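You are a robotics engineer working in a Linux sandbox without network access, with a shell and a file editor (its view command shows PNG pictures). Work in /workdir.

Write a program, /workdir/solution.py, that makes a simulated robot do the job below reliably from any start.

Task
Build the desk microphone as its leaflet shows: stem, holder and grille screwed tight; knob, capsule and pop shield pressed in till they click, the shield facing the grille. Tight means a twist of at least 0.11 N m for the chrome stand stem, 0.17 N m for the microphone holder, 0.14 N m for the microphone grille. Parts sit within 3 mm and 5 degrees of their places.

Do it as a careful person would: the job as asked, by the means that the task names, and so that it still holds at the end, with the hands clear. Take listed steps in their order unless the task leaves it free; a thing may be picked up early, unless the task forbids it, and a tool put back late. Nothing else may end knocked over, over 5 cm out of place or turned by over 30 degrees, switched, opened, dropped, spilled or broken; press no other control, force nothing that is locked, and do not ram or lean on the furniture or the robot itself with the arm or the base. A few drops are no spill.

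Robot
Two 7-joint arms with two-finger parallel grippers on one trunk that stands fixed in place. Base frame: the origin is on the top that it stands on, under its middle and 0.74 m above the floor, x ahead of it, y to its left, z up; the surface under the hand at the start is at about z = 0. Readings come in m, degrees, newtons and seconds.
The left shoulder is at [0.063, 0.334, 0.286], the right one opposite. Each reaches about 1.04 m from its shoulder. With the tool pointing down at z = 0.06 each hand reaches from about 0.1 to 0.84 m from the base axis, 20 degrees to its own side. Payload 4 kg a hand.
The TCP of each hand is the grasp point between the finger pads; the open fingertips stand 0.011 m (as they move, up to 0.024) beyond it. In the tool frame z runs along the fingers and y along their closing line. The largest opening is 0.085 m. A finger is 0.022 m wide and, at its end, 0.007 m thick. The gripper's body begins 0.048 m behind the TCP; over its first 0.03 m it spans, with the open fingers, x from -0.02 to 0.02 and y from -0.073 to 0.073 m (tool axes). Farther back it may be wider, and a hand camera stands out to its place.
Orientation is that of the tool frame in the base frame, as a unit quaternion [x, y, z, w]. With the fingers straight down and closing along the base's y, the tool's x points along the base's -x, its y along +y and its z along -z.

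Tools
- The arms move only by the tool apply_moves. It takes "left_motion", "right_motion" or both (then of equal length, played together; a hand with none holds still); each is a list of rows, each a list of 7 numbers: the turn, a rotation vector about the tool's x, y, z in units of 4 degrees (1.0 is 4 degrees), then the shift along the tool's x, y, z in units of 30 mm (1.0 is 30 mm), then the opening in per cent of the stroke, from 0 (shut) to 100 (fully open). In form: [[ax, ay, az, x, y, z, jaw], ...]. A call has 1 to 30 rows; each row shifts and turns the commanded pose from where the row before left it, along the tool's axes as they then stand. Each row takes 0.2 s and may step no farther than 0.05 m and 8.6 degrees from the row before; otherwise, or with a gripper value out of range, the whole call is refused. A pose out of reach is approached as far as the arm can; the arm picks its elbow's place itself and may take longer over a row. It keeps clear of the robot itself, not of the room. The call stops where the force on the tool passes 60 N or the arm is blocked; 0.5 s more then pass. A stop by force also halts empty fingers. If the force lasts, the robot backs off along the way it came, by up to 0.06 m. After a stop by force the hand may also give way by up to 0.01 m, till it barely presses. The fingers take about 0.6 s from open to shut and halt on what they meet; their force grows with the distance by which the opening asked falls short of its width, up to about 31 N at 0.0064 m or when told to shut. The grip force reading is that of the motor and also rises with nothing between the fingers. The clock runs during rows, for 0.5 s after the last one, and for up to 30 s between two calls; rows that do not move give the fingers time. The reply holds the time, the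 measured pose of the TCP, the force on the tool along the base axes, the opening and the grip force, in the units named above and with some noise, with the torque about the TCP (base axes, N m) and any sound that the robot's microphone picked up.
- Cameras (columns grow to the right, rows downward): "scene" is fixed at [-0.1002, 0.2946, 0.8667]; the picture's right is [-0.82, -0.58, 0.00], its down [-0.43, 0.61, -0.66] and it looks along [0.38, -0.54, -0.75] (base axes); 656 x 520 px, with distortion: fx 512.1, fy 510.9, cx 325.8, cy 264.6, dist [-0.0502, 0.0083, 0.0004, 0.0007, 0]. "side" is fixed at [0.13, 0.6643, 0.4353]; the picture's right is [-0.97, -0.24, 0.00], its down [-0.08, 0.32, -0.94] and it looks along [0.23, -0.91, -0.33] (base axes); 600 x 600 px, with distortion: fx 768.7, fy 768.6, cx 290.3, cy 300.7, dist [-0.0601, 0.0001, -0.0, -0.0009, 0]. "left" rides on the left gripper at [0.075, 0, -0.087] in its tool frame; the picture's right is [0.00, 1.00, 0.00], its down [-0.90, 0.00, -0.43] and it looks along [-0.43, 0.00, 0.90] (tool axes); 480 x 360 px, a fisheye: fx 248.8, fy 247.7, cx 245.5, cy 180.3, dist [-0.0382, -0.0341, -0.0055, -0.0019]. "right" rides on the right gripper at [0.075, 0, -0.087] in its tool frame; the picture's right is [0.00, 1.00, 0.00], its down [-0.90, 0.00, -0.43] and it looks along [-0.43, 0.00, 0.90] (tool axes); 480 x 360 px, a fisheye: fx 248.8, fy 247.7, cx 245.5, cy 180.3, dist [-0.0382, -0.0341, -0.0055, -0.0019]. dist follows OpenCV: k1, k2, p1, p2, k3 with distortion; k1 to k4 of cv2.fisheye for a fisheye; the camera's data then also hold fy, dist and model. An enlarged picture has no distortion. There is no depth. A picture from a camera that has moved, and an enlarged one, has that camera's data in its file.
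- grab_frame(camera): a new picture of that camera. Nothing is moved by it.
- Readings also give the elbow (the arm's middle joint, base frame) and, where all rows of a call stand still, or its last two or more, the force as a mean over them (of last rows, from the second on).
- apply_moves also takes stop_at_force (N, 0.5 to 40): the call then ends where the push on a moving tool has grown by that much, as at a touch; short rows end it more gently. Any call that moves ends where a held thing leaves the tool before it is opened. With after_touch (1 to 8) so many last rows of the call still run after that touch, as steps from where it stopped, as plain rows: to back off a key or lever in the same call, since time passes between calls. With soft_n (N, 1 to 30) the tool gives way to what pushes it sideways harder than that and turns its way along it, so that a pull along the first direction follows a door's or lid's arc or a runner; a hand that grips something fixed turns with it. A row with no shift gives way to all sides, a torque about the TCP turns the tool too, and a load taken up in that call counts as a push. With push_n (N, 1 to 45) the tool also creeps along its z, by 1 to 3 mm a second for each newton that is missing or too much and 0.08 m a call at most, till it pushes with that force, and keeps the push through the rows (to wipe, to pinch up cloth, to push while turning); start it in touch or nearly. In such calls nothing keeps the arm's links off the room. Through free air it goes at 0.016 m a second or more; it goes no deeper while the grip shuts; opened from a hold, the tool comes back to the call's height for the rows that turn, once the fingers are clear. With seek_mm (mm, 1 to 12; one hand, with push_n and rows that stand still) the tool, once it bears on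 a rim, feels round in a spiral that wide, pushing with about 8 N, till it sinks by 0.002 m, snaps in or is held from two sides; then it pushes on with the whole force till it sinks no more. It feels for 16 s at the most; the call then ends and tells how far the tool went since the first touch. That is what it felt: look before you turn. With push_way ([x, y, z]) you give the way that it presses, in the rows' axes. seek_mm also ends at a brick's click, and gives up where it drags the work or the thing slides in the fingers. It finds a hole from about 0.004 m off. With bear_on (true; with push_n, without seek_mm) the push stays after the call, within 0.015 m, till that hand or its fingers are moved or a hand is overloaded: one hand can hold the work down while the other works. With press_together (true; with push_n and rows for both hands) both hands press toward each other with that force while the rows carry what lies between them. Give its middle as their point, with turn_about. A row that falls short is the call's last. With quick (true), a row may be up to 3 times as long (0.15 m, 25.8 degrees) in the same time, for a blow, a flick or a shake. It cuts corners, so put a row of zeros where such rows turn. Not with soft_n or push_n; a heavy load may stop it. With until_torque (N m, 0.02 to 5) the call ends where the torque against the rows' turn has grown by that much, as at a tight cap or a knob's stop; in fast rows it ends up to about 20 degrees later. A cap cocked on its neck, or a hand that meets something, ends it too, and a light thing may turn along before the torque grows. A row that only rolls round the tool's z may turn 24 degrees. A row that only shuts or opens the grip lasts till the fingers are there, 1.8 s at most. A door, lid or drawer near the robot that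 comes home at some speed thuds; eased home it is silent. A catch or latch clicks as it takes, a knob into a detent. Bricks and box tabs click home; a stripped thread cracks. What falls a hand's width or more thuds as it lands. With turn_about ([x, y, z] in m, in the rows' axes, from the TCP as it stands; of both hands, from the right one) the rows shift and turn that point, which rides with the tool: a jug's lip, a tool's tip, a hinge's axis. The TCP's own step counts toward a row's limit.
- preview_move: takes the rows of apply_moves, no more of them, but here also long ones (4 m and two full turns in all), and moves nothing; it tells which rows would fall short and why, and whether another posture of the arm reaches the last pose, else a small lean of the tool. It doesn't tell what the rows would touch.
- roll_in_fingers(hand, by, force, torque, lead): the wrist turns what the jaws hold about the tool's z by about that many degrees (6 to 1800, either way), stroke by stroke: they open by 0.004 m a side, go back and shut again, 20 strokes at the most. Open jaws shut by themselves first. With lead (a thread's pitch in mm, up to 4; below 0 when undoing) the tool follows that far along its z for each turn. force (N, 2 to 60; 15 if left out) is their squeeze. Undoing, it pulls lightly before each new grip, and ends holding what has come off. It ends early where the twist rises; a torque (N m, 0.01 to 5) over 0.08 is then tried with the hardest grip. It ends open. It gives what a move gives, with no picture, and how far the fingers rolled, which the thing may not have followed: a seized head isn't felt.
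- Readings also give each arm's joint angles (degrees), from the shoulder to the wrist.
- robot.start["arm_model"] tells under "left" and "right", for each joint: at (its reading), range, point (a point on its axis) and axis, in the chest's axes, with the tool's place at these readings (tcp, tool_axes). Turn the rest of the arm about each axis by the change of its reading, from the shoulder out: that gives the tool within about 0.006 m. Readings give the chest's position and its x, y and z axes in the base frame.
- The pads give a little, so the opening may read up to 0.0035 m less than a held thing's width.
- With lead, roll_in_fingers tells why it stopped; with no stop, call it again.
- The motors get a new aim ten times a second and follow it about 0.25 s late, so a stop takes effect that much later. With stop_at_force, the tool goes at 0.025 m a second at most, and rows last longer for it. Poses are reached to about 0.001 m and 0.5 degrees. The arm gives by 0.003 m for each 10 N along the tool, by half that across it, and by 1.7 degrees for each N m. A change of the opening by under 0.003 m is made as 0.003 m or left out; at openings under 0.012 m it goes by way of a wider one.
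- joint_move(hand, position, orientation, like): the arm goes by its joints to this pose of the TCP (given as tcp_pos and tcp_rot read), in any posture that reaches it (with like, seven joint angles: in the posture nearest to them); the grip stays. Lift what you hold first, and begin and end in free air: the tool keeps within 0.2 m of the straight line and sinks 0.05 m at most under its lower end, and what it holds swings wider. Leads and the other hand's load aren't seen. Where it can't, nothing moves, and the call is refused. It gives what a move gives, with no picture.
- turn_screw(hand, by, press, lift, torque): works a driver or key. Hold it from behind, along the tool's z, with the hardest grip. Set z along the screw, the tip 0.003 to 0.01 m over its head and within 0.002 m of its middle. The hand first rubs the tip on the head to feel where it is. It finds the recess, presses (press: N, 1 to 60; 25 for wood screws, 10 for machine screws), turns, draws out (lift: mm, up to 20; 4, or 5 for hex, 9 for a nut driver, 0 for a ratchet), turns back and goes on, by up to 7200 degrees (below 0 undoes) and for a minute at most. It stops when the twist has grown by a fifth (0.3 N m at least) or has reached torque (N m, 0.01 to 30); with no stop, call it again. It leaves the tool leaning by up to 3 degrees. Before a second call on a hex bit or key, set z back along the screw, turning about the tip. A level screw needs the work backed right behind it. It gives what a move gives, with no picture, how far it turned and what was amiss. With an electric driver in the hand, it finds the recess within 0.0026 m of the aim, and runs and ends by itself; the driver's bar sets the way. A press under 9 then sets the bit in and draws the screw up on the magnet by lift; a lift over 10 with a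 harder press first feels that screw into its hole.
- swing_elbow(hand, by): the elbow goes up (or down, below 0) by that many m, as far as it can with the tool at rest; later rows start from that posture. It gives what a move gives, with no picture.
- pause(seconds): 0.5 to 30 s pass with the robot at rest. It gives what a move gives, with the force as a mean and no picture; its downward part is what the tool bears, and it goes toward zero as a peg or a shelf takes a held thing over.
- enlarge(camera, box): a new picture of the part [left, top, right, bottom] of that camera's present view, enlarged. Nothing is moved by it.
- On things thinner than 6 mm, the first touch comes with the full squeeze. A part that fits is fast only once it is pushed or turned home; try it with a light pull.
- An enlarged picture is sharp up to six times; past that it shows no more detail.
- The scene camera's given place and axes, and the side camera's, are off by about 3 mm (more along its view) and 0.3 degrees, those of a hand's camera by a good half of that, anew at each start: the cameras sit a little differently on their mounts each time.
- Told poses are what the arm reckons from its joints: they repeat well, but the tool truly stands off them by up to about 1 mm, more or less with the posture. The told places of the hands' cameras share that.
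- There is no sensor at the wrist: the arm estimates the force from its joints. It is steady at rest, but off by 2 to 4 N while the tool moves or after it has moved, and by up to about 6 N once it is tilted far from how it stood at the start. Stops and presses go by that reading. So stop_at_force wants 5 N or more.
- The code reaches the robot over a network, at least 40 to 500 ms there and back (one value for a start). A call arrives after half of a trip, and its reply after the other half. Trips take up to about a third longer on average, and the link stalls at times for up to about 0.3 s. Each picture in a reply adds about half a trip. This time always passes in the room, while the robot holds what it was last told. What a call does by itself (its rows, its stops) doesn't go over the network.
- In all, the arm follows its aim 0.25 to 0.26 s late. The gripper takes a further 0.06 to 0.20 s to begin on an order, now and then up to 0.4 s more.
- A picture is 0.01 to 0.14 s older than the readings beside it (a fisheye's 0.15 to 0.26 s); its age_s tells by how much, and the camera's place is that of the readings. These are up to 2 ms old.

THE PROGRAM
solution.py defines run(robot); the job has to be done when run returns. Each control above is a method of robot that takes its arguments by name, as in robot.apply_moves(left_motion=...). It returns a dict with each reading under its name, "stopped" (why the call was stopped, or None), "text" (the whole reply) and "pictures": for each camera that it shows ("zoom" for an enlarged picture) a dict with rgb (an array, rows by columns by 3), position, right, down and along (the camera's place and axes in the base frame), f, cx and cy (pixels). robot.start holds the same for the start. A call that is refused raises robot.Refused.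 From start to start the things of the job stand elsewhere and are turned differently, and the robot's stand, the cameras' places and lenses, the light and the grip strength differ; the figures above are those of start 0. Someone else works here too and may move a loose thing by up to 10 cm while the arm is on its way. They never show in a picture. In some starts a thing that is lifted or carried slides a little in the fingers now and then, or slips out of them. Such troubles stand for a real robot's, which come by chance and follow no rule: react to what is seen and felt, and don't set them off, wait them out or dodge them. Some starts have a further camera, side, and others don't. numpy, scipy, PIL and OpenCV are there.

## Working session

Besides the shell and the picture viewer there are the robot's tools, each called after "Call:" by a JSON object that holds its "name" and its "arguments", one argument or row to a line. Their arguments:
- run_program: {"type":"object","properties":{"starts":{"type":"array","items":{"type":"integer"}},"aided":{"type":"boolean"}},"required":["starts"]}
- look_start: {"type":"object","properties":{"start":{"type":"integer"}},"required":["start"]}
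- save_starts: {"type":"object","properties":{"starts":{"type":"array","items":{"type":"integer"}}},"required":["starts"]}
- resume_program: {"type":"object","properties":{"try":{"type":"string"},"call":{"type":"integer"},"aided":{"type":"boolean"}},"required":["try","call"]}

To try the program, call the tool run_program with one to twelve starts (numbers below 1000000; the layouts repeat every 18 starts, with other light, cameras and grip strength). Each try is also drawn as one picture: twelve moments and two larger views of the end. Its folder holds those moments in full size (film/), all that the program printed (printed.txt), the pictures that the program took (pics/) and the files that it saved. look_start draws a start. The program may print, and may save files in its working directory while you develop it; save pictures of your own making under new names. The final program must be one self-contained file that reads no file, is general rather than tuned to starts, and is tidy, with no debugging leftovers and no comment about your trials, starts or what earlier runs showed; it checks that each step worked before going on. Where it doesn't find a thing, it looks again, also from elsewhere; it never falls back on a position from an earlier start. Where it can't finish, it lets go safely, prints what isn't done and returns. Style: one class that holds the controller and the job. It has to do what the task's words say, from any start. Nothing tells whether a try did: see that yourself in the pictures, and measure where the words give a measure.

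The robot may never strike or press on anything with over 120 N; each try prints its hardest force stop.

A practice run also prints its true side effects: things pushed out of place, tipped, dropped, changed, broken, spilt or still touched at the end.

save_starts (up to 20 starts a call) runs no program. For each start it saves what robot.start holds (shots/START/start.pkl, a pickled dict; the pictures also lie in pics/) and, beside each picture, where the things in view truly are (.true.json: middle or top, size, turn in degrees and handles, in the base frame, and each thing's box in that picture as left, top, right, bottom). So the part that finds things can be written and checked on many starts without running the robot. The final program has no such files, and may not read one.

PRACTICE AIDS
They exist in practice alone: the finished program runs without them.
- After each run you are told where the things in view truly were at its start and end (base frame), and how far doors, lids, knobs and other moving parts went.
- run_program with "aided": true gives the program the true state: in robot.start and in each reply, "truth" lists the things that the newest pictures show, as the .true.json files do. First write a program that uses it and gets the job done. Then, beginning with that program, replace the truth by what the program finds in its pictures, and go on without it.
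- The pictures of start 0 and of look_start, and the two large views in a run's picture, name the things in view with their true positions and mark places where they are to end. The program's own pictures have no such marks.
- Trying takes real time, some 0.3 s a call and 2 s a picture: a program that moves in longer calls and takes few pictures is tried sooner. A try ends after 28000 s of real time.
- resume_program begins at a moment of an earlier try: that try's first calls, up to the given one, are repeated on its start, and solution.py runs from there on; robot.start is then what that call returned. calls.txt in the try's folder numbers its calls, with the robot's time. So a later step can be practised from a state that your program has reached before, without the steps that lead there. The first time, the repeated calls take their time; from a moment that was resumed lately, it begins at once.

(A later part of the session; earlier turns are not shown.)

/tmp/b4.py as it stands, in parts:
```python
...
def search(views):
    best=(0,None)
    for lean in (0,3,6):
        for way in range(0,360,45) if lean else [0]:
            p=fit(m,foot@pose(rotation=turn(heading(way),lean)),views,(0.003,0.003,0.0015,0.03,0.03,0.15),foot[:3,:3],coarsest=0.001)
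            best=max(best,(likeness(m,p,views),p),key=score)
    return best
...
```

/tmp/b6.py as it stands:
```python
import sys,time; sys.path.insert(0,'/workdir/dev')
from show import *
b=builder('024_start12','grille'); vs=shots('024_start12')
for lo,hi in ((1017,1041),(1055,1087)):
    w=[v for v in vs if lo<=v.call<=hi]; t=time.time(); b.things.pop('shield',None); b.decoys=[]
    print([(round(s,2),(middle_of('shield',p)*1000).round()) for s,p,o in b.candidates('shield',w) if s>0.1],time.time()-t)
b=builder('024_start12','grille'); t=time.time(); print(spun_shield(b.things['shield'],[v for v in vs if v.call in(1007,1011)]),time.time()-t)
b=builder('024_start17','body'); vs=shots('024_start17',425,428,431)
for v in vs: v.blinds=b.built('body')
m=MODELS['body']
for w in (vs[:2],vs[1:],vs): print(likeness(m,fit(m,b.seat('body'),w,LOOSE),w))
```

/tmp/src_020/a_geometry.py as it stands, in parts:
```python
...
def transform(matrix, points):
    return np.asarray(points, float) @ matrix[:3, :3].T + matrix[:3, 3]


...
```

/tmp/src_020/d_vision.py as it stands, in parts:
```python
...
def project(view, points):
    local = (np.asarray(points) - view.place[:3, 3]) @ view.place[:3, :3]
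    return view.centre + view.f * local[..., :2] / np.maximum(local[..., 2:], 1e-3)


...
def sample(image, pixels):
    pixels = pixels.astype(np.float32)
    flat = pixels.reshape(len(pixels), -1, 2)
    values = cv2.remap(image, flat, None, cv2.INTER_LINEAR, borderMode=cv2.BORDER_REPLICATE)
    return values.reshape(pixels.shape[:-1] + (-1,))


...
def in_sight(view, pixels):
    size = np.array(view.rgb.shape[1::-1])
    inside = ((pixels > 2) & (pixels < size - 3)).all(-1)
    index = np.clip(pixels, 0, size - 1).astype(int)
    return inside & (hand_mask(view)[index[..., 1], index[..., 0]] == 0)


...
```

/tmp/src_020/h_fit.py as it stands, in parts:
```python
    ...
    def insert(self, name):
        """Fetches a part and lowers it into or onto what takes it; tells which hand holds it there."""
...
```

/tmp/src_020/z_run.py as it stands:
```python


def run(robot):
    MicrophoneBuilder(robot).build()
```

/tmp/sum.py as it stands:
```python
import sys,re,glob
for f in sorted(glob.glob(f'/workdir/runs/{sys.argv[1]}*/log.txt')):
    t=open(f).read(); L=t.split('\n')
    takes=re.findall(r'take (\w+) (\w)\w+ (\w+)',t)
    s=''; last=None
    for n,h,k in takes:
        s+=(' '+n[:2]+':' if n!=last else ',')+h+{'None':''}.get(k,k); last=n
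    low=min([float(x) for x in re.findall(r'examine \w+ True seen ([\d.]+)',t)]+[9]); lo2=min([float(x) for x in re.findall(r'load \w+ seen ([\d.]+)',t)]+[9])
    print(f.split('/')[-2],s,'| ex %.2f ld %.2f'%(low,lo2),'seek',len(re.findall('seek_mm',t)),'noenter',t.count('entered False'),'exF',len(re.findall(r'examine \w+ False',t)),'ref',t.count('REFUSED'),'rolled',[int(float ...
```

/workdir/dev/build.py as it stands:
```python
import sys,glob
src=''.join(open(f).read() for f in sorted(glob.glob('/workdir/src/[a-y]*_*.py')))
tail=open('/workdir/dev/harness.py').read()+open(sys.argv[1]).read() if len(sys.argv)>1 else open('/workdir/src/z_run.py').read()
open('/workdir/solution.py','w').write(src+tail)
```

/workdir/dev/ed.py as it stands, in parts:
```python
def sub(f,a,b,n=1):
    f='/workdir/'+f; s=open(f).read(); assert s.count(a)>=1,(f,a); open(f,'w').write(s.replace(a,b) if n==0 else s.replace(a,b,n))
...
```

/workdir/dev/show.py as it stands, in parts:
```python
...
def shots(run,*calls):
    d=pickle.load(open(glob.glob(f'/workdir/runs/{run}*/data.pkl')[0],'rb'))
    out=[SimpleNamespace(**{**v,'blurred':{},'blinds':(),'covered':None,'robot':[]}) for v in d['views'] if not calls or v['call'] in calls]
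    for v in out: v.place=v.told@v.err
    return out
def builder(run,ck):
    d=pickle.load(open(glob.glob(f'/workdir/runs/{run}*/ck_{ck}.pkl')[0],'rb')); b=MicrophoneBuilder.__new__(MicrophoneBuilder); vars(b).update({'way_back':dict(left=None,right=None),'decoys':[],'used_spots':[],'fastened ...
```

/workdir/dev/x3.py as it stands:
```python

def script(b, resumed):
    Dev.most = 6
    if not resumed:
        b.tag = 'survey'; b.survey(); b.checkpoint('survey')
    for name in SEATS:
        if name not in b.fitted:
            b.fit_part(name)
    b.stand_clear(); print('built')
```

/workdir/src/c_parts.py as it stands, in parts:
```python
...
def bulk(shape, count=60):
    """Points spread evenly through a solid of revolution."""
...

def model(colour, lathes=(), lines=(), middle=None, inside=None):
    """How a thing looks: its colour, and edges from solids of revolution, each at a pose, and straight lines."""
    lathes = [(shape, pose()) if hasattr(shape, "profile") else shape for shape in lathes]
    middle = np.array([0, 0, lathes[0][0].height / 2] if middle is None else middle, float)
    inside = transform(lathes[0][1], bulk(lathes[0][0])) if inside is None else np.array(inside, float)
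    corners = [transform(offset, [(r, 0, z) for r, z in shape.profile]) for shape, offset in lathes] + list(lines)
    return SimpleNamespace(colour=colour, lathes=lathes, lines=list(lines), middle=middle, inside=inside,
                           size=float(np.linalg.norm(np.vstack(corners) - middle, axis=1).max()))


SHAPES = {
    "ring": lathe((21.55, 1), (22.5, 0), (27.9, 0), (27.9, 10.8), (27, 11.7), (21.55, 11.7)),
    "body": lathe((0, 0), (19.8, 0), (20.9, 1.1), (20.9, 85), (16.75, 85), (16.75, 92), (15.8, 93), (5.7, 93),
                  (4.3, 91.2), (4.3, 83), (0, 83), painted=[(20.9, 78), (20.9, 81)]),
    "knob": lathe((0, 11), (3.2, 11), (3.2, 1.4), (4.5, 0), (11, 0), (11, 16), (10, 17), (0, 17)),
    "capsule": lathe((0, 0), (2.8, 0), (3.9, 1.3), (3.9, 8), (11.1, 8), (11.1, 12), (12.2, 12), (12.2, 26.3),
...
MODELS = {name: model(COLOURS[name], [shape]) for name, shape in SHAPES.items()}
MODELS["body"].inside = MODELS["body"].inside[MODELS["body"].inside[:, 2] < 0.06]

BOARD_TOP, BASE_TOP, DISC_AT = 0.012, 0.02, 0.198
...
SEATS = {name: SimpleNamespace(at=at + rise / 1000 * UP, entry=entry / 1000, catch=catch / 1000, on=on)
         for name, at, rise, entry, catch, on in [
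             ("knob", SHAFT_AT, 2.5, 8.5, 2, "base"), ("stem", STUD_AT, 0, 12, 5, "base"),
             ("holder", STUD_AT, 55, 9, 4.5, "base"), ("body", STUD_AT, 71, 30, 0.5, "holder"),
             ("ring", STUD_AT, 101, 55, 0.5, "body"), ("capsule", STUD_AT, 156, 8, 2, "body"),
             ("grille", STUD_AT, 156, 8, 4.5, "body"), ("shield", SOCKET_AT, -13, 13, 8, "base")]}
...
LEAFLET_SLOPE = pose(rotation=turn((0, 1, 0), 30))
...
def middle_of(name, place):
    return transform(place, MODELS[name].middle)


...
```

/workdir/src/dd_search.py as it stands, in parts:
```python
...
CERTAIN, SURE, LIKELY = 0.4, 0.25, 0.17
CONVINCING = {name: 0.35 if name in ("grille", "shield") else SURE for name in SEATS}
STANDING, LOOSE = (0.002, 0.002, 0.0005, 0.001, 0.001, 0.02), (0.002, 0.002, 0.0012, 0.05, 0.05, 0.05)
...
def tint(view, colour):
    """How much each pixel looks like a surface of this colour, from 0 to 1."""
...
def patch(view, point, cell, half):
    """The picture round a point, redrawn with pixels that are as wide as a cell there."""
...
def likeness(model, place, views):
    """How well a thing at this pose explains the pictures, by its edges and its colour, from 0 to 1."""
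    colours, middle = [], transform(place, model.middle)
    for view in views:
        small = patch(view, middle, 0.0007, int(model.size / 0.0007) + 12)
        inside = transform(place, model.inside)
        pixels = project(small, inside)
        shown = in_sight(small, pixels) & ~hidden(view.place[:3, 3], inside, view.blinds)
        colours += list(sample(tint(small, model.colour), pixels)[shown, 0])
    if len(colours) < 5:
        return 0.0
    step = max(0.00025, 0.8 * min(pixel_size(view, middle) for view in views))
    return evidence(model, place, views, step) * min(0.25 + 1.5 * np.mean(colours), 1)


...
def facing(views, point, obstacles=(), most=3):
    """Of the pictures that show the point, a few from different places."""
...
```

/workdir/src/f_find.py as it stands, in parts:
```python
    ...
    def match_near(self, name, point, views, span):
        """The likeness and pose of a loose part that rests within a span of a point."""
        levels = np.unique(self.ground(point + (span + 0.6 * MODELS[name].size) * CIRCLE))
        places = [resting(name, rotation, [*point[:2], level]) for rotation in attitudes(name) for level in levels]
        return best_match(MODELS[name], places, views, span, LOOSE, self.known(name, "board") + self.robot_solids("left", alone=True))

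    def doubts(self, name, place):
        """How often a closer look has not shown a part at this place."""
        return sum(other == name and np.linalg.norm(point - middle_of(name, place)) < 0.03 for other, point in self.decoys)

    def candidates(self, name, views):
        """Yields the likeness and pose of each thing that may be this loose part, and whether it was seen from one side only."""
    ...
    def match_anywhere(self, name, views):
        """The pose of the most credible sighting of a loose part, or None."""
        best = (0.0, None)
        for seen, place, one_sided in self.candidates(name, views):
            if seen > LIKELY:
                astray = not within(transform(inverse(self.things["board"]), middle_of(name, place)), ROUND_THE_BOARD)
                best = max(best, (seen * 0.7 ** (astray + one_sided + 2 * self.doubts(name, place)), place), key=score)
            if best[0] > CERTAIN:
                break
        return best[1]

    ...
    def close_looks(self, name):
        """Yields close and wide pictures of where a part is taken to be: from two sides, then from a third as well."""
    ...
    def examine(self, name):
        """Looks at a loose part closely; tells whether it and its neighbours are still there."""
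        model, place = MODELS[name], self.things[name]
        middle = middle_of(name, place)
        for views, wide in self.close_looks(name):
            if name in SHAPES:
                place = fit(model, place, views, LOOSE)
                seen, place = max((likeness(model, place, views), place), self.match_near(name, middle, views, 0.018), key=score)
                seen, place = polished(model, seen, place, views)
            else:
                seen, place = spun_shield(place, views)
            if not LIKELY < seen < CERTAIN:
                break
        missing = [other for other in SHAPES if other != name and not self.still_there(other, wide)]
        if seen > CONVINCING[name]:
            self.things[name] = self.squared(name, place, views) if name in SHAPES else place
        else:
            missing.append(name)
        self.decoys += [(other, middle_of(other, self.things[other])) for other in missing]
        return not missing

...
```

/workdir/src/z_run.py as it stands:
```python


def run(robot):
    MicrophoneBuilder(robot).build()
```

View /tmp/a.png

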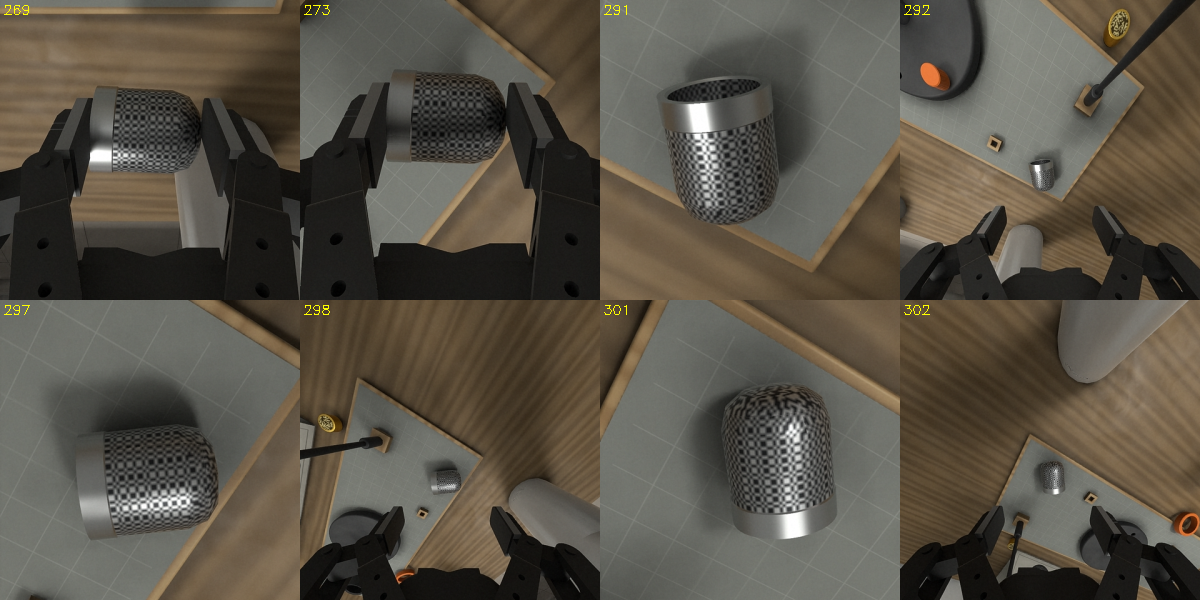

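```bash
cd /workdir; cat > /tmp/b7.py <<'E'
import sys,time,re; sys.path.insert(0,'/workdir/dev')
from show import *
for run in sys.argv[1:]:
    b=builder(run,'survey'); n=int(re.search(r'\[(\d+) \d+s\] ck survey',open(glob.glob(f'/workdir/runs/{run}/log.txt')[0]).read())[1])
    allv=shots(run); vs=[v for v in allv if v.call<=n][:16]
    keep={k:b.things[k] for k in ('holder','grille','stem')}
    if run=='025_start110':
        vs=[v for v in allv if 64<=v.call<=89]
    for k in keep: b.things.pop(k)
    out=run
    for name in keep:
        c=sorted([(s,p) for s,p,o in b.candidates(name,vs) if p is not None],key=score,reverse=True)[:3]
        out+=f' | {name[:2]} '+' '.join('%.2f@%s'%(s,([k[:2] for k,q in keep.items() if np.linalg.norm((middle_of(k,q)-middle_of(name,p))[:2])<0.03]+['?'])[0]) for s,p in c)
    print(out,flush=True)
E
(python3 /tmp/b7.py 025_start108 025_start109 025_start110 025_start111 024_start9 024_start12 024_start13 > /tmp/o1 &  python3 /tmp/b7.py 025_start112 025_start113 025_start114 025_start115 024_start14 024_start16 024_start17 > /tmp/o2; wait); cat /tmp/o1 /tmp/o2
```

```text
025_start108 | ho 0.48@ho 0.32@? 0.32@gr | gr 0.59@gr 0.23@ho 0.20@? | st 0.28@st 0.28@st 0.27@gr
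025_start109 | ho 0.58@ho 0.34@gr 0.33@gr | gr 0.45@gr 0.29@ho 0.27@ho | st 0.34@st 0.27@gr 0.23@ho
025_start110 | ho 0.53@ho 0.49@? 0.43@gr | gr 0.59@gr 0.30@ho 0.30@ho | st 0.41@st 0.30@gr 0.26@gr
025_start111 | ho 0.59@ho 0.47@ho 0.27@gr | gr 0.33@ho 0.29@ho 0.28@ho | st 0.42@st 0.39@st 0.24@gr
024_start9 | ho 0.60@ho 0.35@? 0.33@? | gr 0.30@ho 0.29@gr 0.25@ho | st 0.38@st 0.31@gr 0.27@st
024_start12 | ho 0.45@ho 0.45@ho 0.38@? | gr 0.58@gr 0.34@ho 0.25@gr | st 0.39@st 0.29@gr 0.22@ho
024_start13 | ho 0.66@ho 0.66@ho 0.26@? | gr 0.58@gr 0.30@ho 0.29@ho | st 0.31@st 0.28@gr 0.22@?
025_start112 | ho 0.54@ho 0.54@ho 0.31@? | gr 0.51@gr 0.29@ho 0.29@ho | st 0.36@st 0.25@gr 0.23@ho
025_start113 | ho 0.56@ho 0.37@? 0.33@? | gr 0.64@gr 0.34@ho 0.22@? | st 0.42@st 0.28@gr 0.23@ho
025_start114 | ho 0.64@ho 0.36@? 0.33@? | gr 0.55@gr 0.30@ho 0.28@ho | st 0.41@st 0.26@st 0.24@?
025_start115 | ho 0.66@ho 0.36@? 0.33@? | gr 0.61@gr 0.59@gr 0.25@ho | st 0.35@st 0.26@gr 0.24@gr
024_start14 | ho 0.40@? 0.39@ho 0.34@? | gr 0.40@gr 0.40@gr 0.32@ho | st 0.43@st 0.43@st 0.30@gr
024_start16 | ho 0.52@ho 0.37@? 0.33@? | gr 0.33@ho 0.33@ho 0.31@ho | st 0.29@st 0.28@st 0.23@gr
024_start17 | ho 0.52@ho 0.42@? 0.29@? | gr 0.42@gr 0.39@ho 0.38@ho | st 0.35@st 0.25@gr 0.25@gr
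```

```bash
cd /workdir; cat > /tmp/b8.py <<'E'
import sys,time,re; sys.path.insert(0,'/workdir/dev')
from show import *
# colour statistics on the close views of holder and grille
def stats(model,place,views):
    out=[]
    for view in views:
        small=patch(view,transform(place,model.middle),0.0007,int(model.size/0.0007)+12); px=project(small,transform(place,model.inside)); ok=in_sight(small,px)
        bl,me=tint(small,'black'),tint(small,'metal')
        out.append([sample(x,px)[ok,0].mean() for x in (bl,me,bl*(1-me))])
    return np.mean(out,0).round(2)
for run in sys.argv[1:]:
    t=open(glob.glob(f'/workdir/runs/{run}/log.txt')[0]).read(); allv=shots(run); b=builder(run,'survey'); s=run
    n0=int(re.search(r'\[(\d+) \d+s\] ck survey',t)[1])
    for name in ('holder','grille'):
        m=re.search(rf'\[(\d+) \d+s\] examine {name} True seen \S+ \[([^]]*)\]',t); n=int(m[1]); mid=np.array(m[2].split(),float)/1000
        vs=[v for v in allv if n-16<=v.call<=n and v.tag==name and np.linalg.norm(v.point-mid)<0.03][::2]
        b.things={k:v for k,v in b.things.items() if k not in SEATS}
        r={k:b.match_near(k,mid,vs,0.018) for k in ('holder','grille')}
        ov=facing([v for v in allv if v.call<=n0][:16],mid)
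        s+=f' | {name[:2]}: as ho %.2f as gr %.2f'%(r['holder'][0],r['grille'][0])+f" {stats(MODELS['holder'],r['holder'][1],vs)} far {stats(MODELS['holder'],r['holder'][1],ov) if ov else ''}"
    print(s,flush=True)
E
(python3 /tmp/b8.py 025_start108 025_start109 025_start110 025_start111 024_start9 024_start12 024_start13 > /tmp/o1 &  python3 /tmp/b8.py 025_start112 025_start113 025_start114 025_start115 024_start14 024_start16 024_start17 > /tmp/o2; wait); cat /tmp/o1 /tmp/o2
```

```text
025_start108 | ho: as ho 0.83 as gr 0.25 [0.94 0.62 0.36] far [0.86 0.53 0.36] | gr: as ho 0.21 as gr 0.58 [0.66 0.54 0.15] far [0.68 0.56 0.15]
025_start109 | ho: as ho 0.78 as gr 0.27 [1.   0.66 0.34] far [0.99 0.52 0.48] | gr: as ho 0.25 as gr 0.63 [0.54 0.61 0.08] far [0.6  0.69 0.12]
025_start110 | ho: as ho 0.25 as gr 0.55 [0.46 0.58 0.1 ] far [0.55 0.45 0.27] | gr: as ho 0.22 as gr 0.55 [0.86 0.76 0.22] far [0.54 0.01 0.54]
025_start111 | ho: as ho 0.84 as gr 0.25 [1.  0.6 0.4] far [0.87 0.51 0.42] | gr: as ho 0.22 as gr 0.59 [0.42 0.61 0.13] far [0.52 0.35 0.35]
024_start9 | ho: as ho 0.86 as gr 0.24 [0.92 0.64 0.32] far [0.93 0.57 0.39] | gr: as ho 0.21 as gr 0.52 [0.53 0.67 0.08] far [0.54 0.39 0.31]
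024_start12 | ho: as ho 0.80 as gr 0.31 [0.72 0.5  0.27] far [0.79 0.55 0.3 ] | gr: as ho 0.27 as gr 0.54 [0.85 0.78 0.16] far [0.78 0.62 0.28]
024_start13 | ho: as ho 0.86 as gr 0.25 [0.89 0.61 0.34] far [0.97 0.63 0.36] | gr: as ho 0.29 as gr 0.60 [0.48 0.61 0.07] far [0.36 0.53 0.06]
025_start112 | ho: as ho 0.85 as gr 0.27 [1.   0.62 0.38] far [0.99 0.54 0.46] | gr: as ho 0.20 as gr 0.58 [0.87 0.58 0.4 ] far [0.87 0.53 0.41]
025_start113 | ho: as ho 0.82 as gr 0.26 [0.89 0.51 0.41] far [0.74 0.47 0.33] | gr: as ho 0.21 as gr 0.62 [0.52 0.74 0.17] far [0.48 0.79 0.14]
025_start114 | ho: as ho 0.85 as gr 0.26 [0.87 0.62 0.3 ] far [0.94 0.59 0.37] | gr: as ho 0.22 as gr 0.66 [0.75 0.69 0.21] far [0.64 0.58 0.19]
025_start115 | ho: as ho 0.77 as gr 0.10 [0.68 0.11 0.58] far [0.77 0.2  0.57] | gr: as ho 0.21 as gr 0.62 [0.63 0.69 0.19] far [0.57 0.7  0.13]
024_start14 | ho: as ho 0.73 as gr 0.23 [0.9  0.56 0.37] far [0.76 0.51 0.29] | gr: as ho 0.22 as gr 0.53 [0.82 0.67 0.28] far [0.84 0.57 0.35]
024_start16 | ho: as ho 0.79 as gr 0.24 [0.96 0.46 0.51] far [0.94 0.35 0.6 ] | gr: as ho 0.32 as gr 0.61 [0.31 0.51 0.05] far [0.37 0.28 0.19]
024_start17 | ho: as ho 0.81 as gr 0.22 [0.98 0.5  0.48] far [0.98 0.52 0.47] | gr: as ho 0.20 as gr 0.57 [0.57 0.74 0.17] far [0.59 0.73 0.22]
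```

```bash
cd /workdir; python3 - <<'E'
import sys; sys.path.insert(0,'/workdir/dev')
from ed import *
f='src/dd_search.py'
sub(f,'''CONVINCING = {name: 0.35 if name in ("grille", "shield") else SURE for name in SEATS}''','''CONVINCING = {**dict.fromkeys(SEATS, SURE), "holder": 0.55, "grille": 0.4, "shield": 0.35}''')
sub(f,"min(0.25 + 1.5 * np.mean(colours), 1)","min(0.25 + np.mean(colours) / model.coloured, 1)")
f='src/c_parts.py'
sub(f,'''def model(colour, lathes=(), lines=(), middle=None, inside=None):
    """How a thing looks: its colour, and edges from solids of revolution, each at a pose, and straight lines."""''','''def model(colour, lathes=(), lines=(), middle=None, inside=None, coloured=0.67):
    """How a thing looks: edges from solids of revolution, each at a pose, and from straight lines, and its colour.

    The colour is looked for at the inside points; coloured is the share of them that show it from any side.
    """''')
sub(f,"middle=middle, inside=inside,\n","middle=middle, inside=inside, coloured=coloured,\n")
sub(f,'''MODELS["body"].inside = MODELS["body"].inside[MODELS["body"].inside[:, 2] < 0.06]
''','''MODELS["body"] = model("teal", [SHAPES["body"]], inside=bulk(SHAPES["body"])[:40], coloured=0.35)
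''')
f='src/f_find.py'
sub(f,"            if best[0] > CERTAIN:\n                break\n        return best[1]","            if best[0] > max(CERTAIN, CONVINCING[name]):\n                break\n        return best[1]")
sub(f,'''        middle = middle_of(name, place)
        for views, wide in self.close_looks(name):''','''        middle, needed = middle_of(name, place), max(CONVINCING[name] * 0.87 ** self.doubts(name, place), SURE)
        for views, wide in self.close_looks(name):''')
sub(f,"            if not LIKELY < seen < CERTAIN:","            if not LIKELY < seen < needed + 0.1:")
sub(f,"        if seen > CONVINCING[name]:\n            self.things[name] = self.squared","        if seen > needed:\n            self.things[name] = self.squared")
E
python3 /tmp/b6.py | tail -3; ls pics start0/pics | head -30; ls runs | head -12; ls runs/001*/pics | head
```

```text
0.5943426114269208
0.56704897
0.580343870114082
pics:

start0/pics:
000_left.json
000_left.png
000_right.json
000_right.png
000_scene.json
000_scene.png
000_side.json
000_side.png
002_start10
003_start10
004_start10
005_start0
007_start0
007_start1
007_start10
007_start2
007_start4
007_start7
008_start21
008_start23ls: cannot access 'runs/001*/pics': No such file or directory
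```

```bash
cd /workdir; cat > /tmp/b9.py <<'E'
import sys; sys.path.insert(0,'/workdir/dev')
from show import *
# rectify the leaflet from all pictures of a few runs, keeping the sharpest per pixel
W,H=1400,1000; best=np.full((H,W),9.0); im=np.zeros((H,W,3),np.uint8)
for run in ('025_start114','025_start115','025_start108'):
    b=builder(run,'survey'); L=b.things['leaflet']@LEAFLET_SLOPE
    ys,zs=np.meshgrid(np.linspace(0.21,-0.21,W),np.linspace(0.3,0,H)); P=transform(L,np.stack([0*ys,ys,zs],-1))
    for v in shots(run):
        c=P[::50,::50]; 
        if in_sight(v,project(v,c)).sum()<30: continue
        px=project(v,P); ok=in_sight(v,px)&(((P-v.place[:3,3])@v.place[:3,2])>0.05)
        d=P-v.place[:3,3]; r=np.linalg.norm(d,axis=-1); cost=r/np.maximum(np.abs(d@L[:3,0])/r,0.05)/v.f
        col=cv2.remap(v.rgb,px.astype(np.float32),None,cv2.INTER_LINEAR)
        take=ok&(cost<best); im[take]=col[take]; best[take]=cost[take]
    break
cv2.imwrite('/tmp/a.png',im[...,::-1])
E
python3 /tmp/b9.py
```

```text
(no output)
```

View /tmp/a.png

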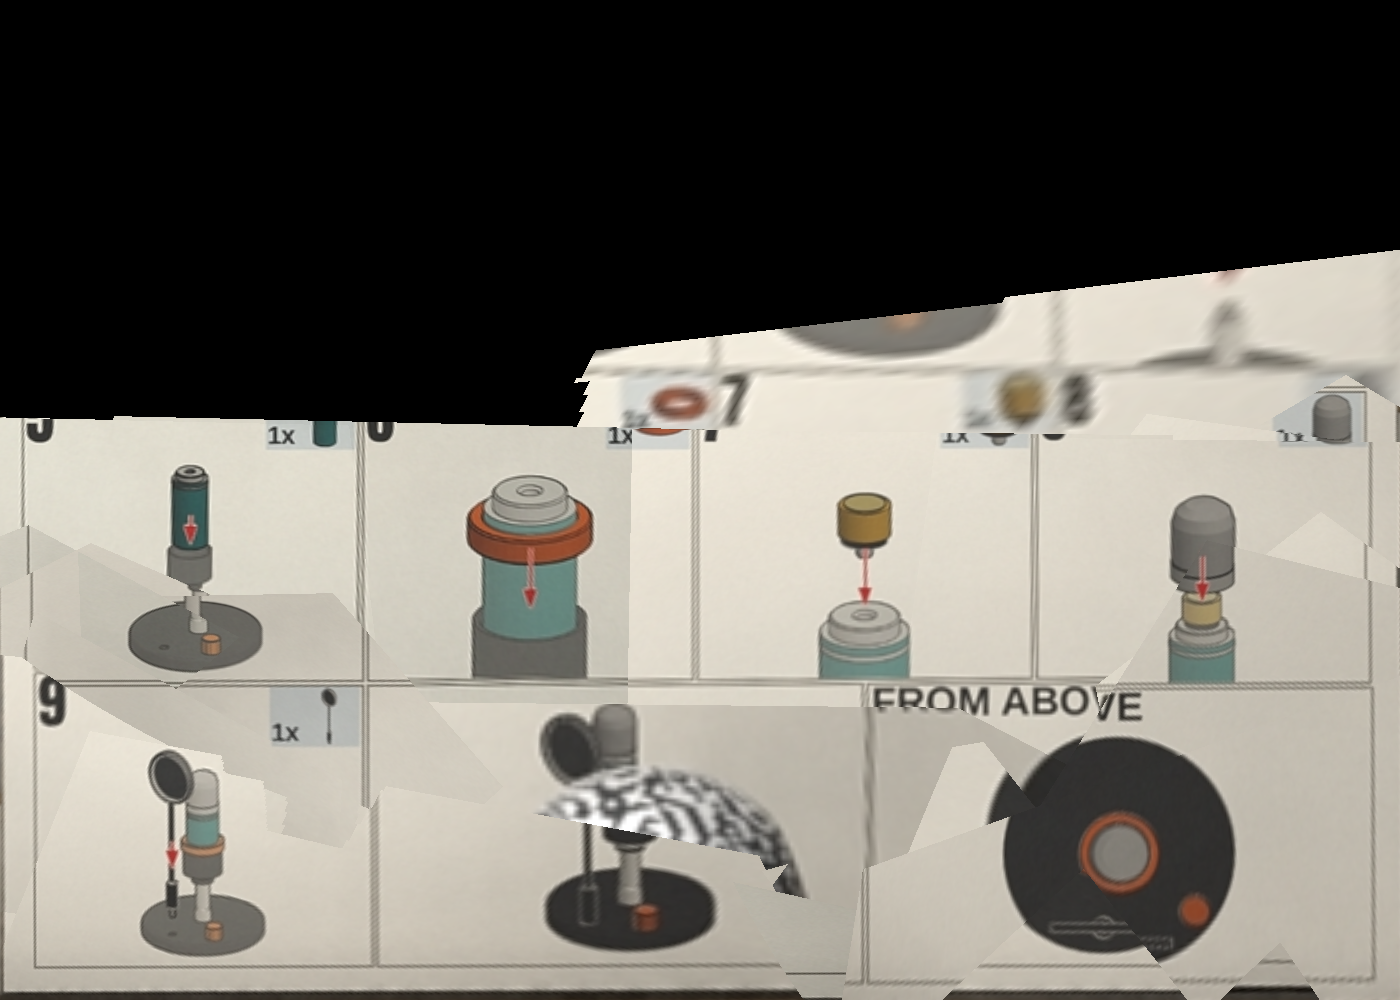

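```bash
cd /workdir; python3 dev/build.py dev/x3.py; python3 -c "import ast;ast.parse(open('/workdir/solution.py').read())"; rm -rf runs/00* runs/01[0-5]*
```

```text
(no output)
```

Call:
{"name": "run_program", "arguments": {
  "starts": [1016,1017,1018,1019,1020,1021,1022,1023]
}}

```text
start 1016: the program ran to its end; ended at 1471 s after 783 calls; force stops 0; side effects: none; picture: runs/026_start1016/film.png
truly, at the start (base frame, m): teal microphone body middle [0.213, 0.257, 0.059], turned 23.0 degrees; orange channel ring middle [0.202, 0.155, 0.017], turned 84.0 degrees; chrome stand stem middle [0.277, 0.267, 0.022], turned -69.0 degrees; microphone holder middle [0.184, -0.005, 0.023], turned -75.0 degrees; gold capsule middle [0.433, -0.256, 0.026], turned -152.0 degrees; microphone grille middle [0.215, -0.212, 0.032], turned -122.0 degrees; orange gain knob middle [0.286, -0.316, 0.009], turned 148.0 degrees; pop shield middle [0.377, -0.232, 0.129], turned -90.0 degrees; microphone leaflet middle [0.584, -0.029, 0.133], turned -91.0 degrees; microphone base middle [0.335, 0.0, 0.028], turned -90.0 degrees; microphone board middle [0.32, 0.0, 0.013], turned -90.0 degrees
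truly, at the end (base frame, m): teal microphone body middle [0.335, 0.001, 0.15], turned -73.0 degrees; orange channel ring middle [0.335, 0.0, 0.139], turned 67.0 degrees; chrome stand stem middle [0.335, 0.0, 0.064], turned 56.0 degrees; microphone holder middle [0.335, 0.0, 0.11], turned 176.0 degrees; gold capsule middle [0.335, 0.001, 0.202], turned 42.0 degrees; microphone grille middle [0.335, 0.001, 0.214], turned 165.0 degrees; orange gain knob middle [0.295, -0.052, 0.043], turned -138.0 degrees; pop shield middle [0.273, 0.0, 0.135], turned -90.0 degrees
Trouble with the holder: the holder is no longer where it was.
built

start 1017: the program ran to its end; ended at 1648 s after 742 calls; force stops 0; side effects: none; picture: runs/026_start1017/film.png
truly, at the start (base frame, m): teal microphone body middle [0.138, -0.221, 0.021], turned 90.0 degrees; orange channel ring middle [0.356, 0.087, 0.018], turned 72.0 degrees; chrome stand stem middle [0.189, 0.026, 0.016], turned 151.0 degrees; microphone holder middle [0.209, 0.099, 0.035], turned 12.0 degrees; gold capsule middle [0.159, -0.334, 0.014], turned -46.0 degrees; microphone grille middle [0.379, -0.51, 0.021], turned 156.0 degrees; orange gain knob middle [0.216, -0.369, 0.021], turned 129.0 degrees; pop shield middle [0.377, -0.382, 0.129], turned -90.0 degrees; microphone leaflet middle [0.572, -0.16, 0.133], turned -91.0 degrees; microphone base middle [0.335, -0.15, 0.028], turned -90.0 degrees; microphone board middle [0.32, -0.15, 0.013], turned -90.0 degrees
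truly, at the end (base frame, m): teal microphone body middle [0.335, -0.15, 0.15], turned -12.0 degrees; orange channel ring middle [0.335, -0.15, 0.139], turned 56.0 degrees; chrome stand stem middle [0.335, -0.15, 0.064], turned -94.0 degrees; microphone holder middle [0.335, -0.15, 0.11], turned 12.0 degrees; gold capsule middle [0.335, -0.15, 0.202], turned 38.0 degrees; microphone grille middle [0.335, -0.15, 0.214], turned -122.0 degrees; orange gain knob middle [0.295, -0.202, 0.043], turned 68.0 degrees; pop shield middle [0.273, -0.15, 0.135], turned -89.0 degrees
truly, parts that move: door lever turns from 0 (shut) to 40 (open) degrees: -0 at the start, -0 to -0 on the way, -0 at the end
built

start 1018: the program ran to its end; ended at 1839 s after 978 calls; force stops 0; side effects: none; picture: runs/026_start1018/film.png
truly, at the start (base frame, m): teal microphone body middle [0.256, -0.014, 0.059], turned -11.0 degrees; orange channel ring middle [0.076, -0.217, 0.006], turned -176.0 degrees; chrome stand stem middle [0.421, -0.264, 0.01], turned 171.0 degrees; microphone holder middle [0.126, 0.076, 0.023], turned -115.0 degrees; gold capsule middle [0.178, -0.428, 0.026], turned 53.0 degrees; microphone grille middle [0.171, -0.329, 0.033], turned 58.0 degrees; orange gain knob middle [0.266, -0.48, 0.009], turned 97.0 degrees; pop shield middle [0.327, -0.382, 0.129], turned -90.0 degrees; microphone leaflet middle [0.53, -0.168, 0.133], turned -91.0 degrees; microphone base middle [0.285, -0.15, 0.028], turned -90.0 degrees; microphone board middle [0.27, -0.15, 0.013], turned -90.0 degrees
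truly, at the end (base frame, m): teal microphone body middle [0.286, -0.15, 0.15], turned 142.0 degrees; orange channel ring middle [0.285, -0.15, 0.139], turned -106.0 degrees; chrome stand stem middle [0.285, -0.15, 0.064], turned 73.0 degrees; microphone holder middle [0.285, -0.15, 0.11], turned -121.0 degrees; gold capsule middle [0.286, -0.15, 0.202], turned 180.0 degrees; microphone grille middle [0.286, -0.15, 0.214], turned 119.0 degrees; orange gain knob middle [0.245, -0.202, 0.043], turned 172.0 degrees; pop shield middle [0.223, -0.15, 0.135], turned -90.0 degrees
truly, parts that move: door lever turns from 0 (shut) to 40 (open) degrees: -0 at the start, -0 to -0 on the way, -0 at the end
Trouble with the grille: a part slipped out of the fingers.
built

start 1019: the program ran to its end; ended at 1595 s after 814 calls; force stops 0; side effects: none; picture: runs/026_start1019/film.png
truly, at the start (base frame, m): teal microphone body middle [0.183, -0.023, 0.047], turned -134.0 degrees; orange channel ring middle [0.124, 0.069, 0.006], turned 84.0 degrees; chrome stand stem middle [0.337, 0.124, 0.022], turned 81.0 degrees; microphone holder middle [0.236, 0.221, 0.035], turned 71.0 degrees; gold capsule middle [0.317, -0.241, 0.026], turned -90.0 degrees; microphone grille middle [0.227, -0.262, 0.033], turned -167.0 degrees; orange gain knob middle [0.461, -0.244, 0.009], turned 94.0 degrees; pop shield middle [0.377, -0.282, 0.129], turned -90.0 degrees; microphone leaflet middle [0.6, -0.071, 0.133], turned -90.0 degrees; microphone base middle [0.335, -0.05, 0.028], turned -90.0 degrees; microphone board middle [0.32, -0.05, 0.013], turned -90.0 degrees
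truly, at the end (base frame, m): teal microphone body middle [0.334, -0.05, 0.15], turned -108.0 degrees; orange channel ring middle [0.335, -0.05, 0.139], turned -93.0 degrees; chrome stand stem middle [0.335, -0.05, 0.064], turned -152.0 degrees; microphone holder middle [0.335, -0.05, 0.11], turned -36.0 degrees; gold capsule middle [0.334, -0.05, 0.202], turned 172.0 degrees; microphone grille middle [0.334, -0.05, 0.214], turned -122.0 degrees; orange gain knob middle [0.294, -0.101, 0.043], turned 108.0 degrees; pop shield middle [0.273, -0.049, 0.135], turned -91.0 degrees
Trouble with the grille: a part slipped out of the fingers.
Trouble with the grille: a part slipped out of the fingers.
built

start 1020: the program ran to its end; ended at 1591 s after 773 calls; force stops 0; side effects: none; picture: runs/026_start1020/film.png
truly, at the start (base frame, m): teal microphone body middle [0.199, 0.219, 0.059], turned 24.0 degrees; orange channel ring middle [0.253, 0.416, 0.006], turned -159.0 degrees; chrome stand stem middle [0.104, -0.072, 0.01], turned -143.0 degrees; microphone holder middle [0.127, 0.135, 0.023], turned -58.0 degrees; gold capsule middle [0.365, -0.115, 0.026], turned -79.0 degrees; microphone grille middle [0.22, -0.232, 0.033], turned -87.0 degrees; orange gain knob middle [0.287, -0.263, 0.009], turned -178.0 degrees; pop shield middle [0.328, -0.179, 0.129], turned -89.0 degrees; microphone leaflet middle [0.54, 0.049, 0.133], turned -93.0 degrees; microphone base middle [0.285, 0.05, 0.028], turned -90.0 degrees; microphone board middle [0.27, 0.05, 0.013], turned -90.0 degrees
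truly, at the end (base frame, m): teal microphone body middle [0.286, 0.051, 0.15], turned -146.0 degrees; orange channel ring middle [0.285, 0.051, 0.139], turned -107.0 degrees; chrome stand stem middle [0.285, 0.051, 0.064], turned -135.0 degrees; microphone holder middle [0.285, 0.051, 0.11], turned 152.0 degrees; gold capsule middle [0.286, 0.051, 0.202], turned 121.0 degrees; microphone grille middle [0.286, 0.051, 0.214], turned 171.0 degrees; orange gain knob middle [0.245, -0.001, 0.043], turned -103.0 degrees; pop shield middle [0.223, 0.051, 0.135], turned -91.0 degrees
built

start 1021: the program ran to its end; ended at 1311 s after 684 calls; force stops 0; side effects: none; picture: runs/026_start1021/film.png
truly, at the start (base frame, m): teal microphone body middle [0.392, 0.177, 0.059], turned -56.0 degrees; orange channel ring middle [0.308, 0.19, 0.018], turned -139.0 degrees; chrome stand stem middle [0.463, 0.107, 0.01], turned -8.0 degrees; microphone holder middle [0.223, 0.201, 0.035], turned -109.0 degrees; gold capsule middle [0.274, -0.213, 0.026], turned 127.0 degrees; microphone grille middle [0.524, -0.357, 0.021], turned 140.0 degrees; orange gain knob middle [0.366, -0.348, 0.021], turned 24.0 degrees; pop shield middle [0.377, -0.282, 0.129], turned -90.0 degrees; microphone leaflet middle [0.603, -0.054, 0.133], turned -89.0 degrees; microphone base middle [0.335, -0.05, 0.028], turned -90.0 degrees; microphone board middle [0.32, -0.05, 0.013], turned -90.0 degrees; blue shorts middle [0.476, 0.428, 0.034], its own corners (two of the hem, then the upper outer ends) [[0.485, 0.477, 0.001], [0.366, 0.47, 0.001], [0.354, 0.363, 0.004], [0.503, 0.337, 0.003]], the middle of its top edge [0.398, 0.408, 0.001], 18% lying open
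truly, at the end (base frame, m): teal microphone body middle [0.335, -0.05, 0.15], turned 117.0 degrees; orange channel ring middle [0.335, -0.05, 0.139], turned -141.0 degrees; chrome stand stem middle [0.335, -0.05, 0.064], turned -85.0 degrees; microphone holder middle [0.335, -0.05, 0.11], turned -171.0 degrees; gold capsule middle [0.335, -0.05, 0.202], turned 76.0 degrees; microphone grille middle [0.335, -0.05, 0.214], turned -123.0 degrees; orange gain knob middle [0.295, -0.102, 0.043], turned -13.0 degrees; pop shield middle [0.273, -0.05, 0.135], turned -90.0 degrees
built

start 1022: the program ran to its end; ended at 1807 s after 815 calls; force stops 0; side effects: none; picture: runs/026_start1022/film.png
truly, at the start (base frame, m): teal microphone body middle [0.314, 0.261, 0.059], turned 41.0 degrees; orange channel ring middle [0.167, 0.287, 0.016], turned 170.0 degrees; chrome stand stem middle [0.1, 0.185, 0.01], turned -16.0 degrees; microphone holder middle [0.11, -0.02, 0.023], turned 15.0 degrees; gold capsule middle [0.183, -0.228, 0.026], turned 65.0 degrees; microphone grille middle [0.351, -0.14, 0.033], turned 171.0 degrees; orange gain knob middle [0.25, -0.21, 0.021], turned 141.0 degrees; pop shield middle [0.327, -0.232, 0.129], turned -90.0 degrees; microphone leaflet middle [0.526, 0.01, 0.133], turned -95.0 degrees; microphone base middle [0.285, 0.0, 0.028], turned -90.0 degrees; microphone board middle [0.27, 0.0, 0.013], turned -90.0 degrees; blue shorts middle [0.426, 0.478, 0.034], its own corners (two of the hem, then the upper outer ends) [[0.435, 0.527, 0.001], [0.316, 0.52, 0.001], [0.304, 0.412, 0.004], [0.453, 0.386, 0.003]], the middle of its top edge [0.348, 0.458, 0.001], 18% lying open
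truly, at the end (base frame, m): teal microphone body middle [0.285, 0.0, 0.15], turned -35.0 degrees; orange channel ring middle [0.285, 0.0, 0.139], turned 115.0 degrees; chrome stand stem middle [0.285, 0.0, 0.064], turned 98.0 degrees; microphone holder middle [0.285, 0.0, 0.11], turned 105.0 degrees; gold capsule middle [0.285, 0.0, 0.202], turned -136.0 degrees; microphone grille middle [0.285, 0.0, 0.214], turned 124.0 degrees; orange gain knob middle [0.245, -0.052, 0.043], turned -100.0 degrees; pop shield middle [0.223, 0.0, 0.135], turned -90.0 degrees
Trouble with the holder: the pads did not close on the holder.
built

start 1023: the program ran to its end; ended at 1472 s after 739 calls; force stops 0; side effects: none; picture: runs/026_start1023/film.png
truly, at the start (base frame, m): teal microphone body middle [0.49, 0.244, 0.021], turned -77.0 degrees; orange channel ring middle [0.316, 0.291, 0.018], turned -10.0 degrees; chrome stand stem middle [0.159, 0.066, 0.01], turned -78.0 degrees; microphone holder middle [0.182, 0.136, 0.023], turned 53.0 degrees; gold capsule middle [0.177, -0.148, 0.014], turned -116.0 degrees; microphone grille middle [0.269, -0.177, 0.033], turned -162.0 degrees; orange gain knob middle [0.293, -0.276, 0.021], turned 93.0 degrees; pop shield middle [0.377, -0.232, 0.129], turned -90.0 degrees; microphone leaflet middle [0.597, -0.002, 0.133], turned -89.0 degrees; microphone base middle [0.335, 0.0, 0.028], turned -90.0 degrees; microphone board middle [0.32, 0.0, 0.013], turned -90.0 degrees
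truly, at the end (base frame, m): teal microphone body middle [0.336, 0.0, 0.15], turned -44.0 degrees; orange channel ring middle [0.336, 0.0, 0.139], turned 3.0 degrees; chrome stand stem middle [0.336, 0.0, 0.064], turned 109.0 degrees; microphone holder middle [0.336, 0.0, 0.11], turned 44.0 degrees; gold capsule middle [0.336, 0.0, 0.202], turned 44.0 degrees; microphone grille middle [0.336, 0.0, 0.214], turned -38.0 degrees; orange gain knob middle [0.294, -0.051, 0.043], turned -164.0 degrees; pop shield middle [0.274, 0.001, 0.135], turned -91.0 degrees
Trouble with the grille: the grille is no longer where it was.
built
```

```bash
cd /workdir; python3 /tmp/sum.py 026; grep -h -B2 -A3 "FAILED: a part" runs/026*/log.txt | grep -v "^--\|ck \|look_round" | cut -c1-130; grep -h -A1 "examine [a-z]* False" runs/026*/log.txt | cut -c1-150; for n in knob stem holder body ring capsule grille shield; do echo $n $(grep -h "examine $n True" runs/026*/log.txt | awk '{print $7}' | sort -n | head -3) / $(grep -h "on seat $n seen [0-9.]* \[" runs/026*/log.txt | awk '{print $7}' | sort -n | head -2); done; grep -h "heard" runs/02[456]*/log.txt | grep -o "heard: [a-z ,]*" | sort | uniq -c
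```

```text
026_start1016  kn:l st:r90,l0,l ho:l,r bo:r ri:r ca:r0,r gr:r0,r sh:r | ex 0.46 ld 0.34 seek 1 noenter 0 exF 0 ref 0 rolled [340, 322, 450] []
026_start1017  kn:l st:r0,r ho:r bo:l0,l ri:l ca:l0,l gr:r0,r sh:r | ex 0.35 ld 0.47 seek 0 noenter 0 exF 0 ref 0 rolled [331, 352, 544] []
026_start1018  kn:r90,r0,l st:r90,r0,r ho:r bo:r ri:l0,l ca:r0,r gr:r0,r,r sh:r | ex 0.35 ld 0.40 seek 3 noenter 0 exF 0 ref 4 rolled [342, 352, 509] []
026_start1019  kn:l st:r0,r ho:r bo:r ri:r ca:r gr:r0,r90,r0,l0,r sh:r | ex 0.48 ld 0.42 seek 1 noenter 0 exF 0 ref 0 rolled [312, 332, 683] []
026_start1020  kn:l st:l90,l0,l ho:r bo:r ri:l0,l ca:l0,l gr:r0,r sh:r | ex 0.44 ld 0.42 seek 1 noenter 0 exF 0 ref 0 rolled [351, 322, 549] []
026_start1021  kn:r0,r st:l0,l ho:r bo:r ri:r ca:l gr:r0,r sh:r | ex 0.48 ld 0.41 seek 0 noenter 0 exF 0 ref 0 rolled [340, 332, 460] []
026_start1022  kn:l st:r0,r ho:r,l bo:l ri:r0,r ca:l gr:l90,r0,r sh:r | ex 0.47 ld 0.37 seek 1 noenter 0 exF 0 ref 2 rolled [322, 350, 482] []
026_start1023  kn:l st:l0,l ho:r bo:l0,r ri:r ca:l gr:r0,r0,r sh:r | ex 0.39 ld 0.48 seek 1 noenter 0 exF 0 ref 0 rolled [341, 351, 2] []
[763 1411s] examine grille True seen 0.63 [ 249.88 -550.24   26.48] tilt 0.0 
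[765 1417s] take grille right None slant 0 w 41/53
   FAILED: a part slipped out of the fingers
[810 1481s] found {'shield': [331, -379, 130], 'grille': [249, -547, 26]}
[453 885s] examine grille True seen 0.57 [ 226.03 -261.85   34.17] tilt 89.8 
[455 896s] take grille right 0 slant 45 w 41/53
   FAILED: a part slipped out of the fingers
[494 960s] found {'shield': [380, -278, 128], 'grille': [231, -297, 36]}
[569 1095s] examine grille True seen 0.63 [387.8  126.29  33.84] tilt 88.8 
[571 1106s] take grille right 0 slant 44 w 41/53
   FAILED: a part slipped out of the fingers
[614 1152s] found {'shield': [380, -277, 128], 'grille': [348, 171, 31]}
knob 0.69 0.71 0.71 / 0.72 0.73
stem 0.35 0.35 0.39 / 0.56 0.60
holder 0.66 0.69 0.70 / 0.65 0.74
body 0.56 0.60 0.60 / 0.57 0.60
ring 0.56 0.65 0.75 / 0.61 0.66
capsule 0.52 0.54 0.55 / 0.55 0.56
grille 0.52 0.53 0.55 / 0.57 0.60
shield 0.56 0.56 0.58 / 0.50 0.54
     72 heard: snap
```

```bash
cd /workdir && ls && ls src dev && wc -l src/*.py && cat dev/build.py
```

```text
dev
dump.py
pics
runs
shots
solution.py
src
start0
dev:
__pycache__
ba.py
build.py
cal.py
collect.py
ed.py
err.pkl
harness.py
lib0.py
mont.py
ov.py
resume.txt
show.py
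x1.py
x2.py
x3.py
x4.py

src:
a_geometry.py
b_arm.py
c_parts.py
d_vision.py
dd_search.py
de_grips.py
e_control.py
f_find.py
g_handle.py
h_fit.py
i_job.py
z_run.py
   137 src/a_geometry.py
   171 src/b_arm.py
   166 src/c_parts.py
   243 src/d_vision.py
   259 src/dd_search.py
   149 src/de_grips.py
   270 src/e_control.py
   217 src/f_find.py
   209 src/g_handle.py
   207 src/h_fit.py
    33 src/i_job.py
     4 src/z_run.py
  2065 total
import sys,glob
src=''.join(open(f).read() for f in sorted(glob.glob('/workdir/src/[a-y]*_*.py')))
tail=open('/workdir/dev/harness.py').read()+open(sys.argv[1]).read() if len(sys.argv)>1 else open('/workdir/src/z_run.py').read()
open('/workdir/solution.py','w').write(src+tail)
```

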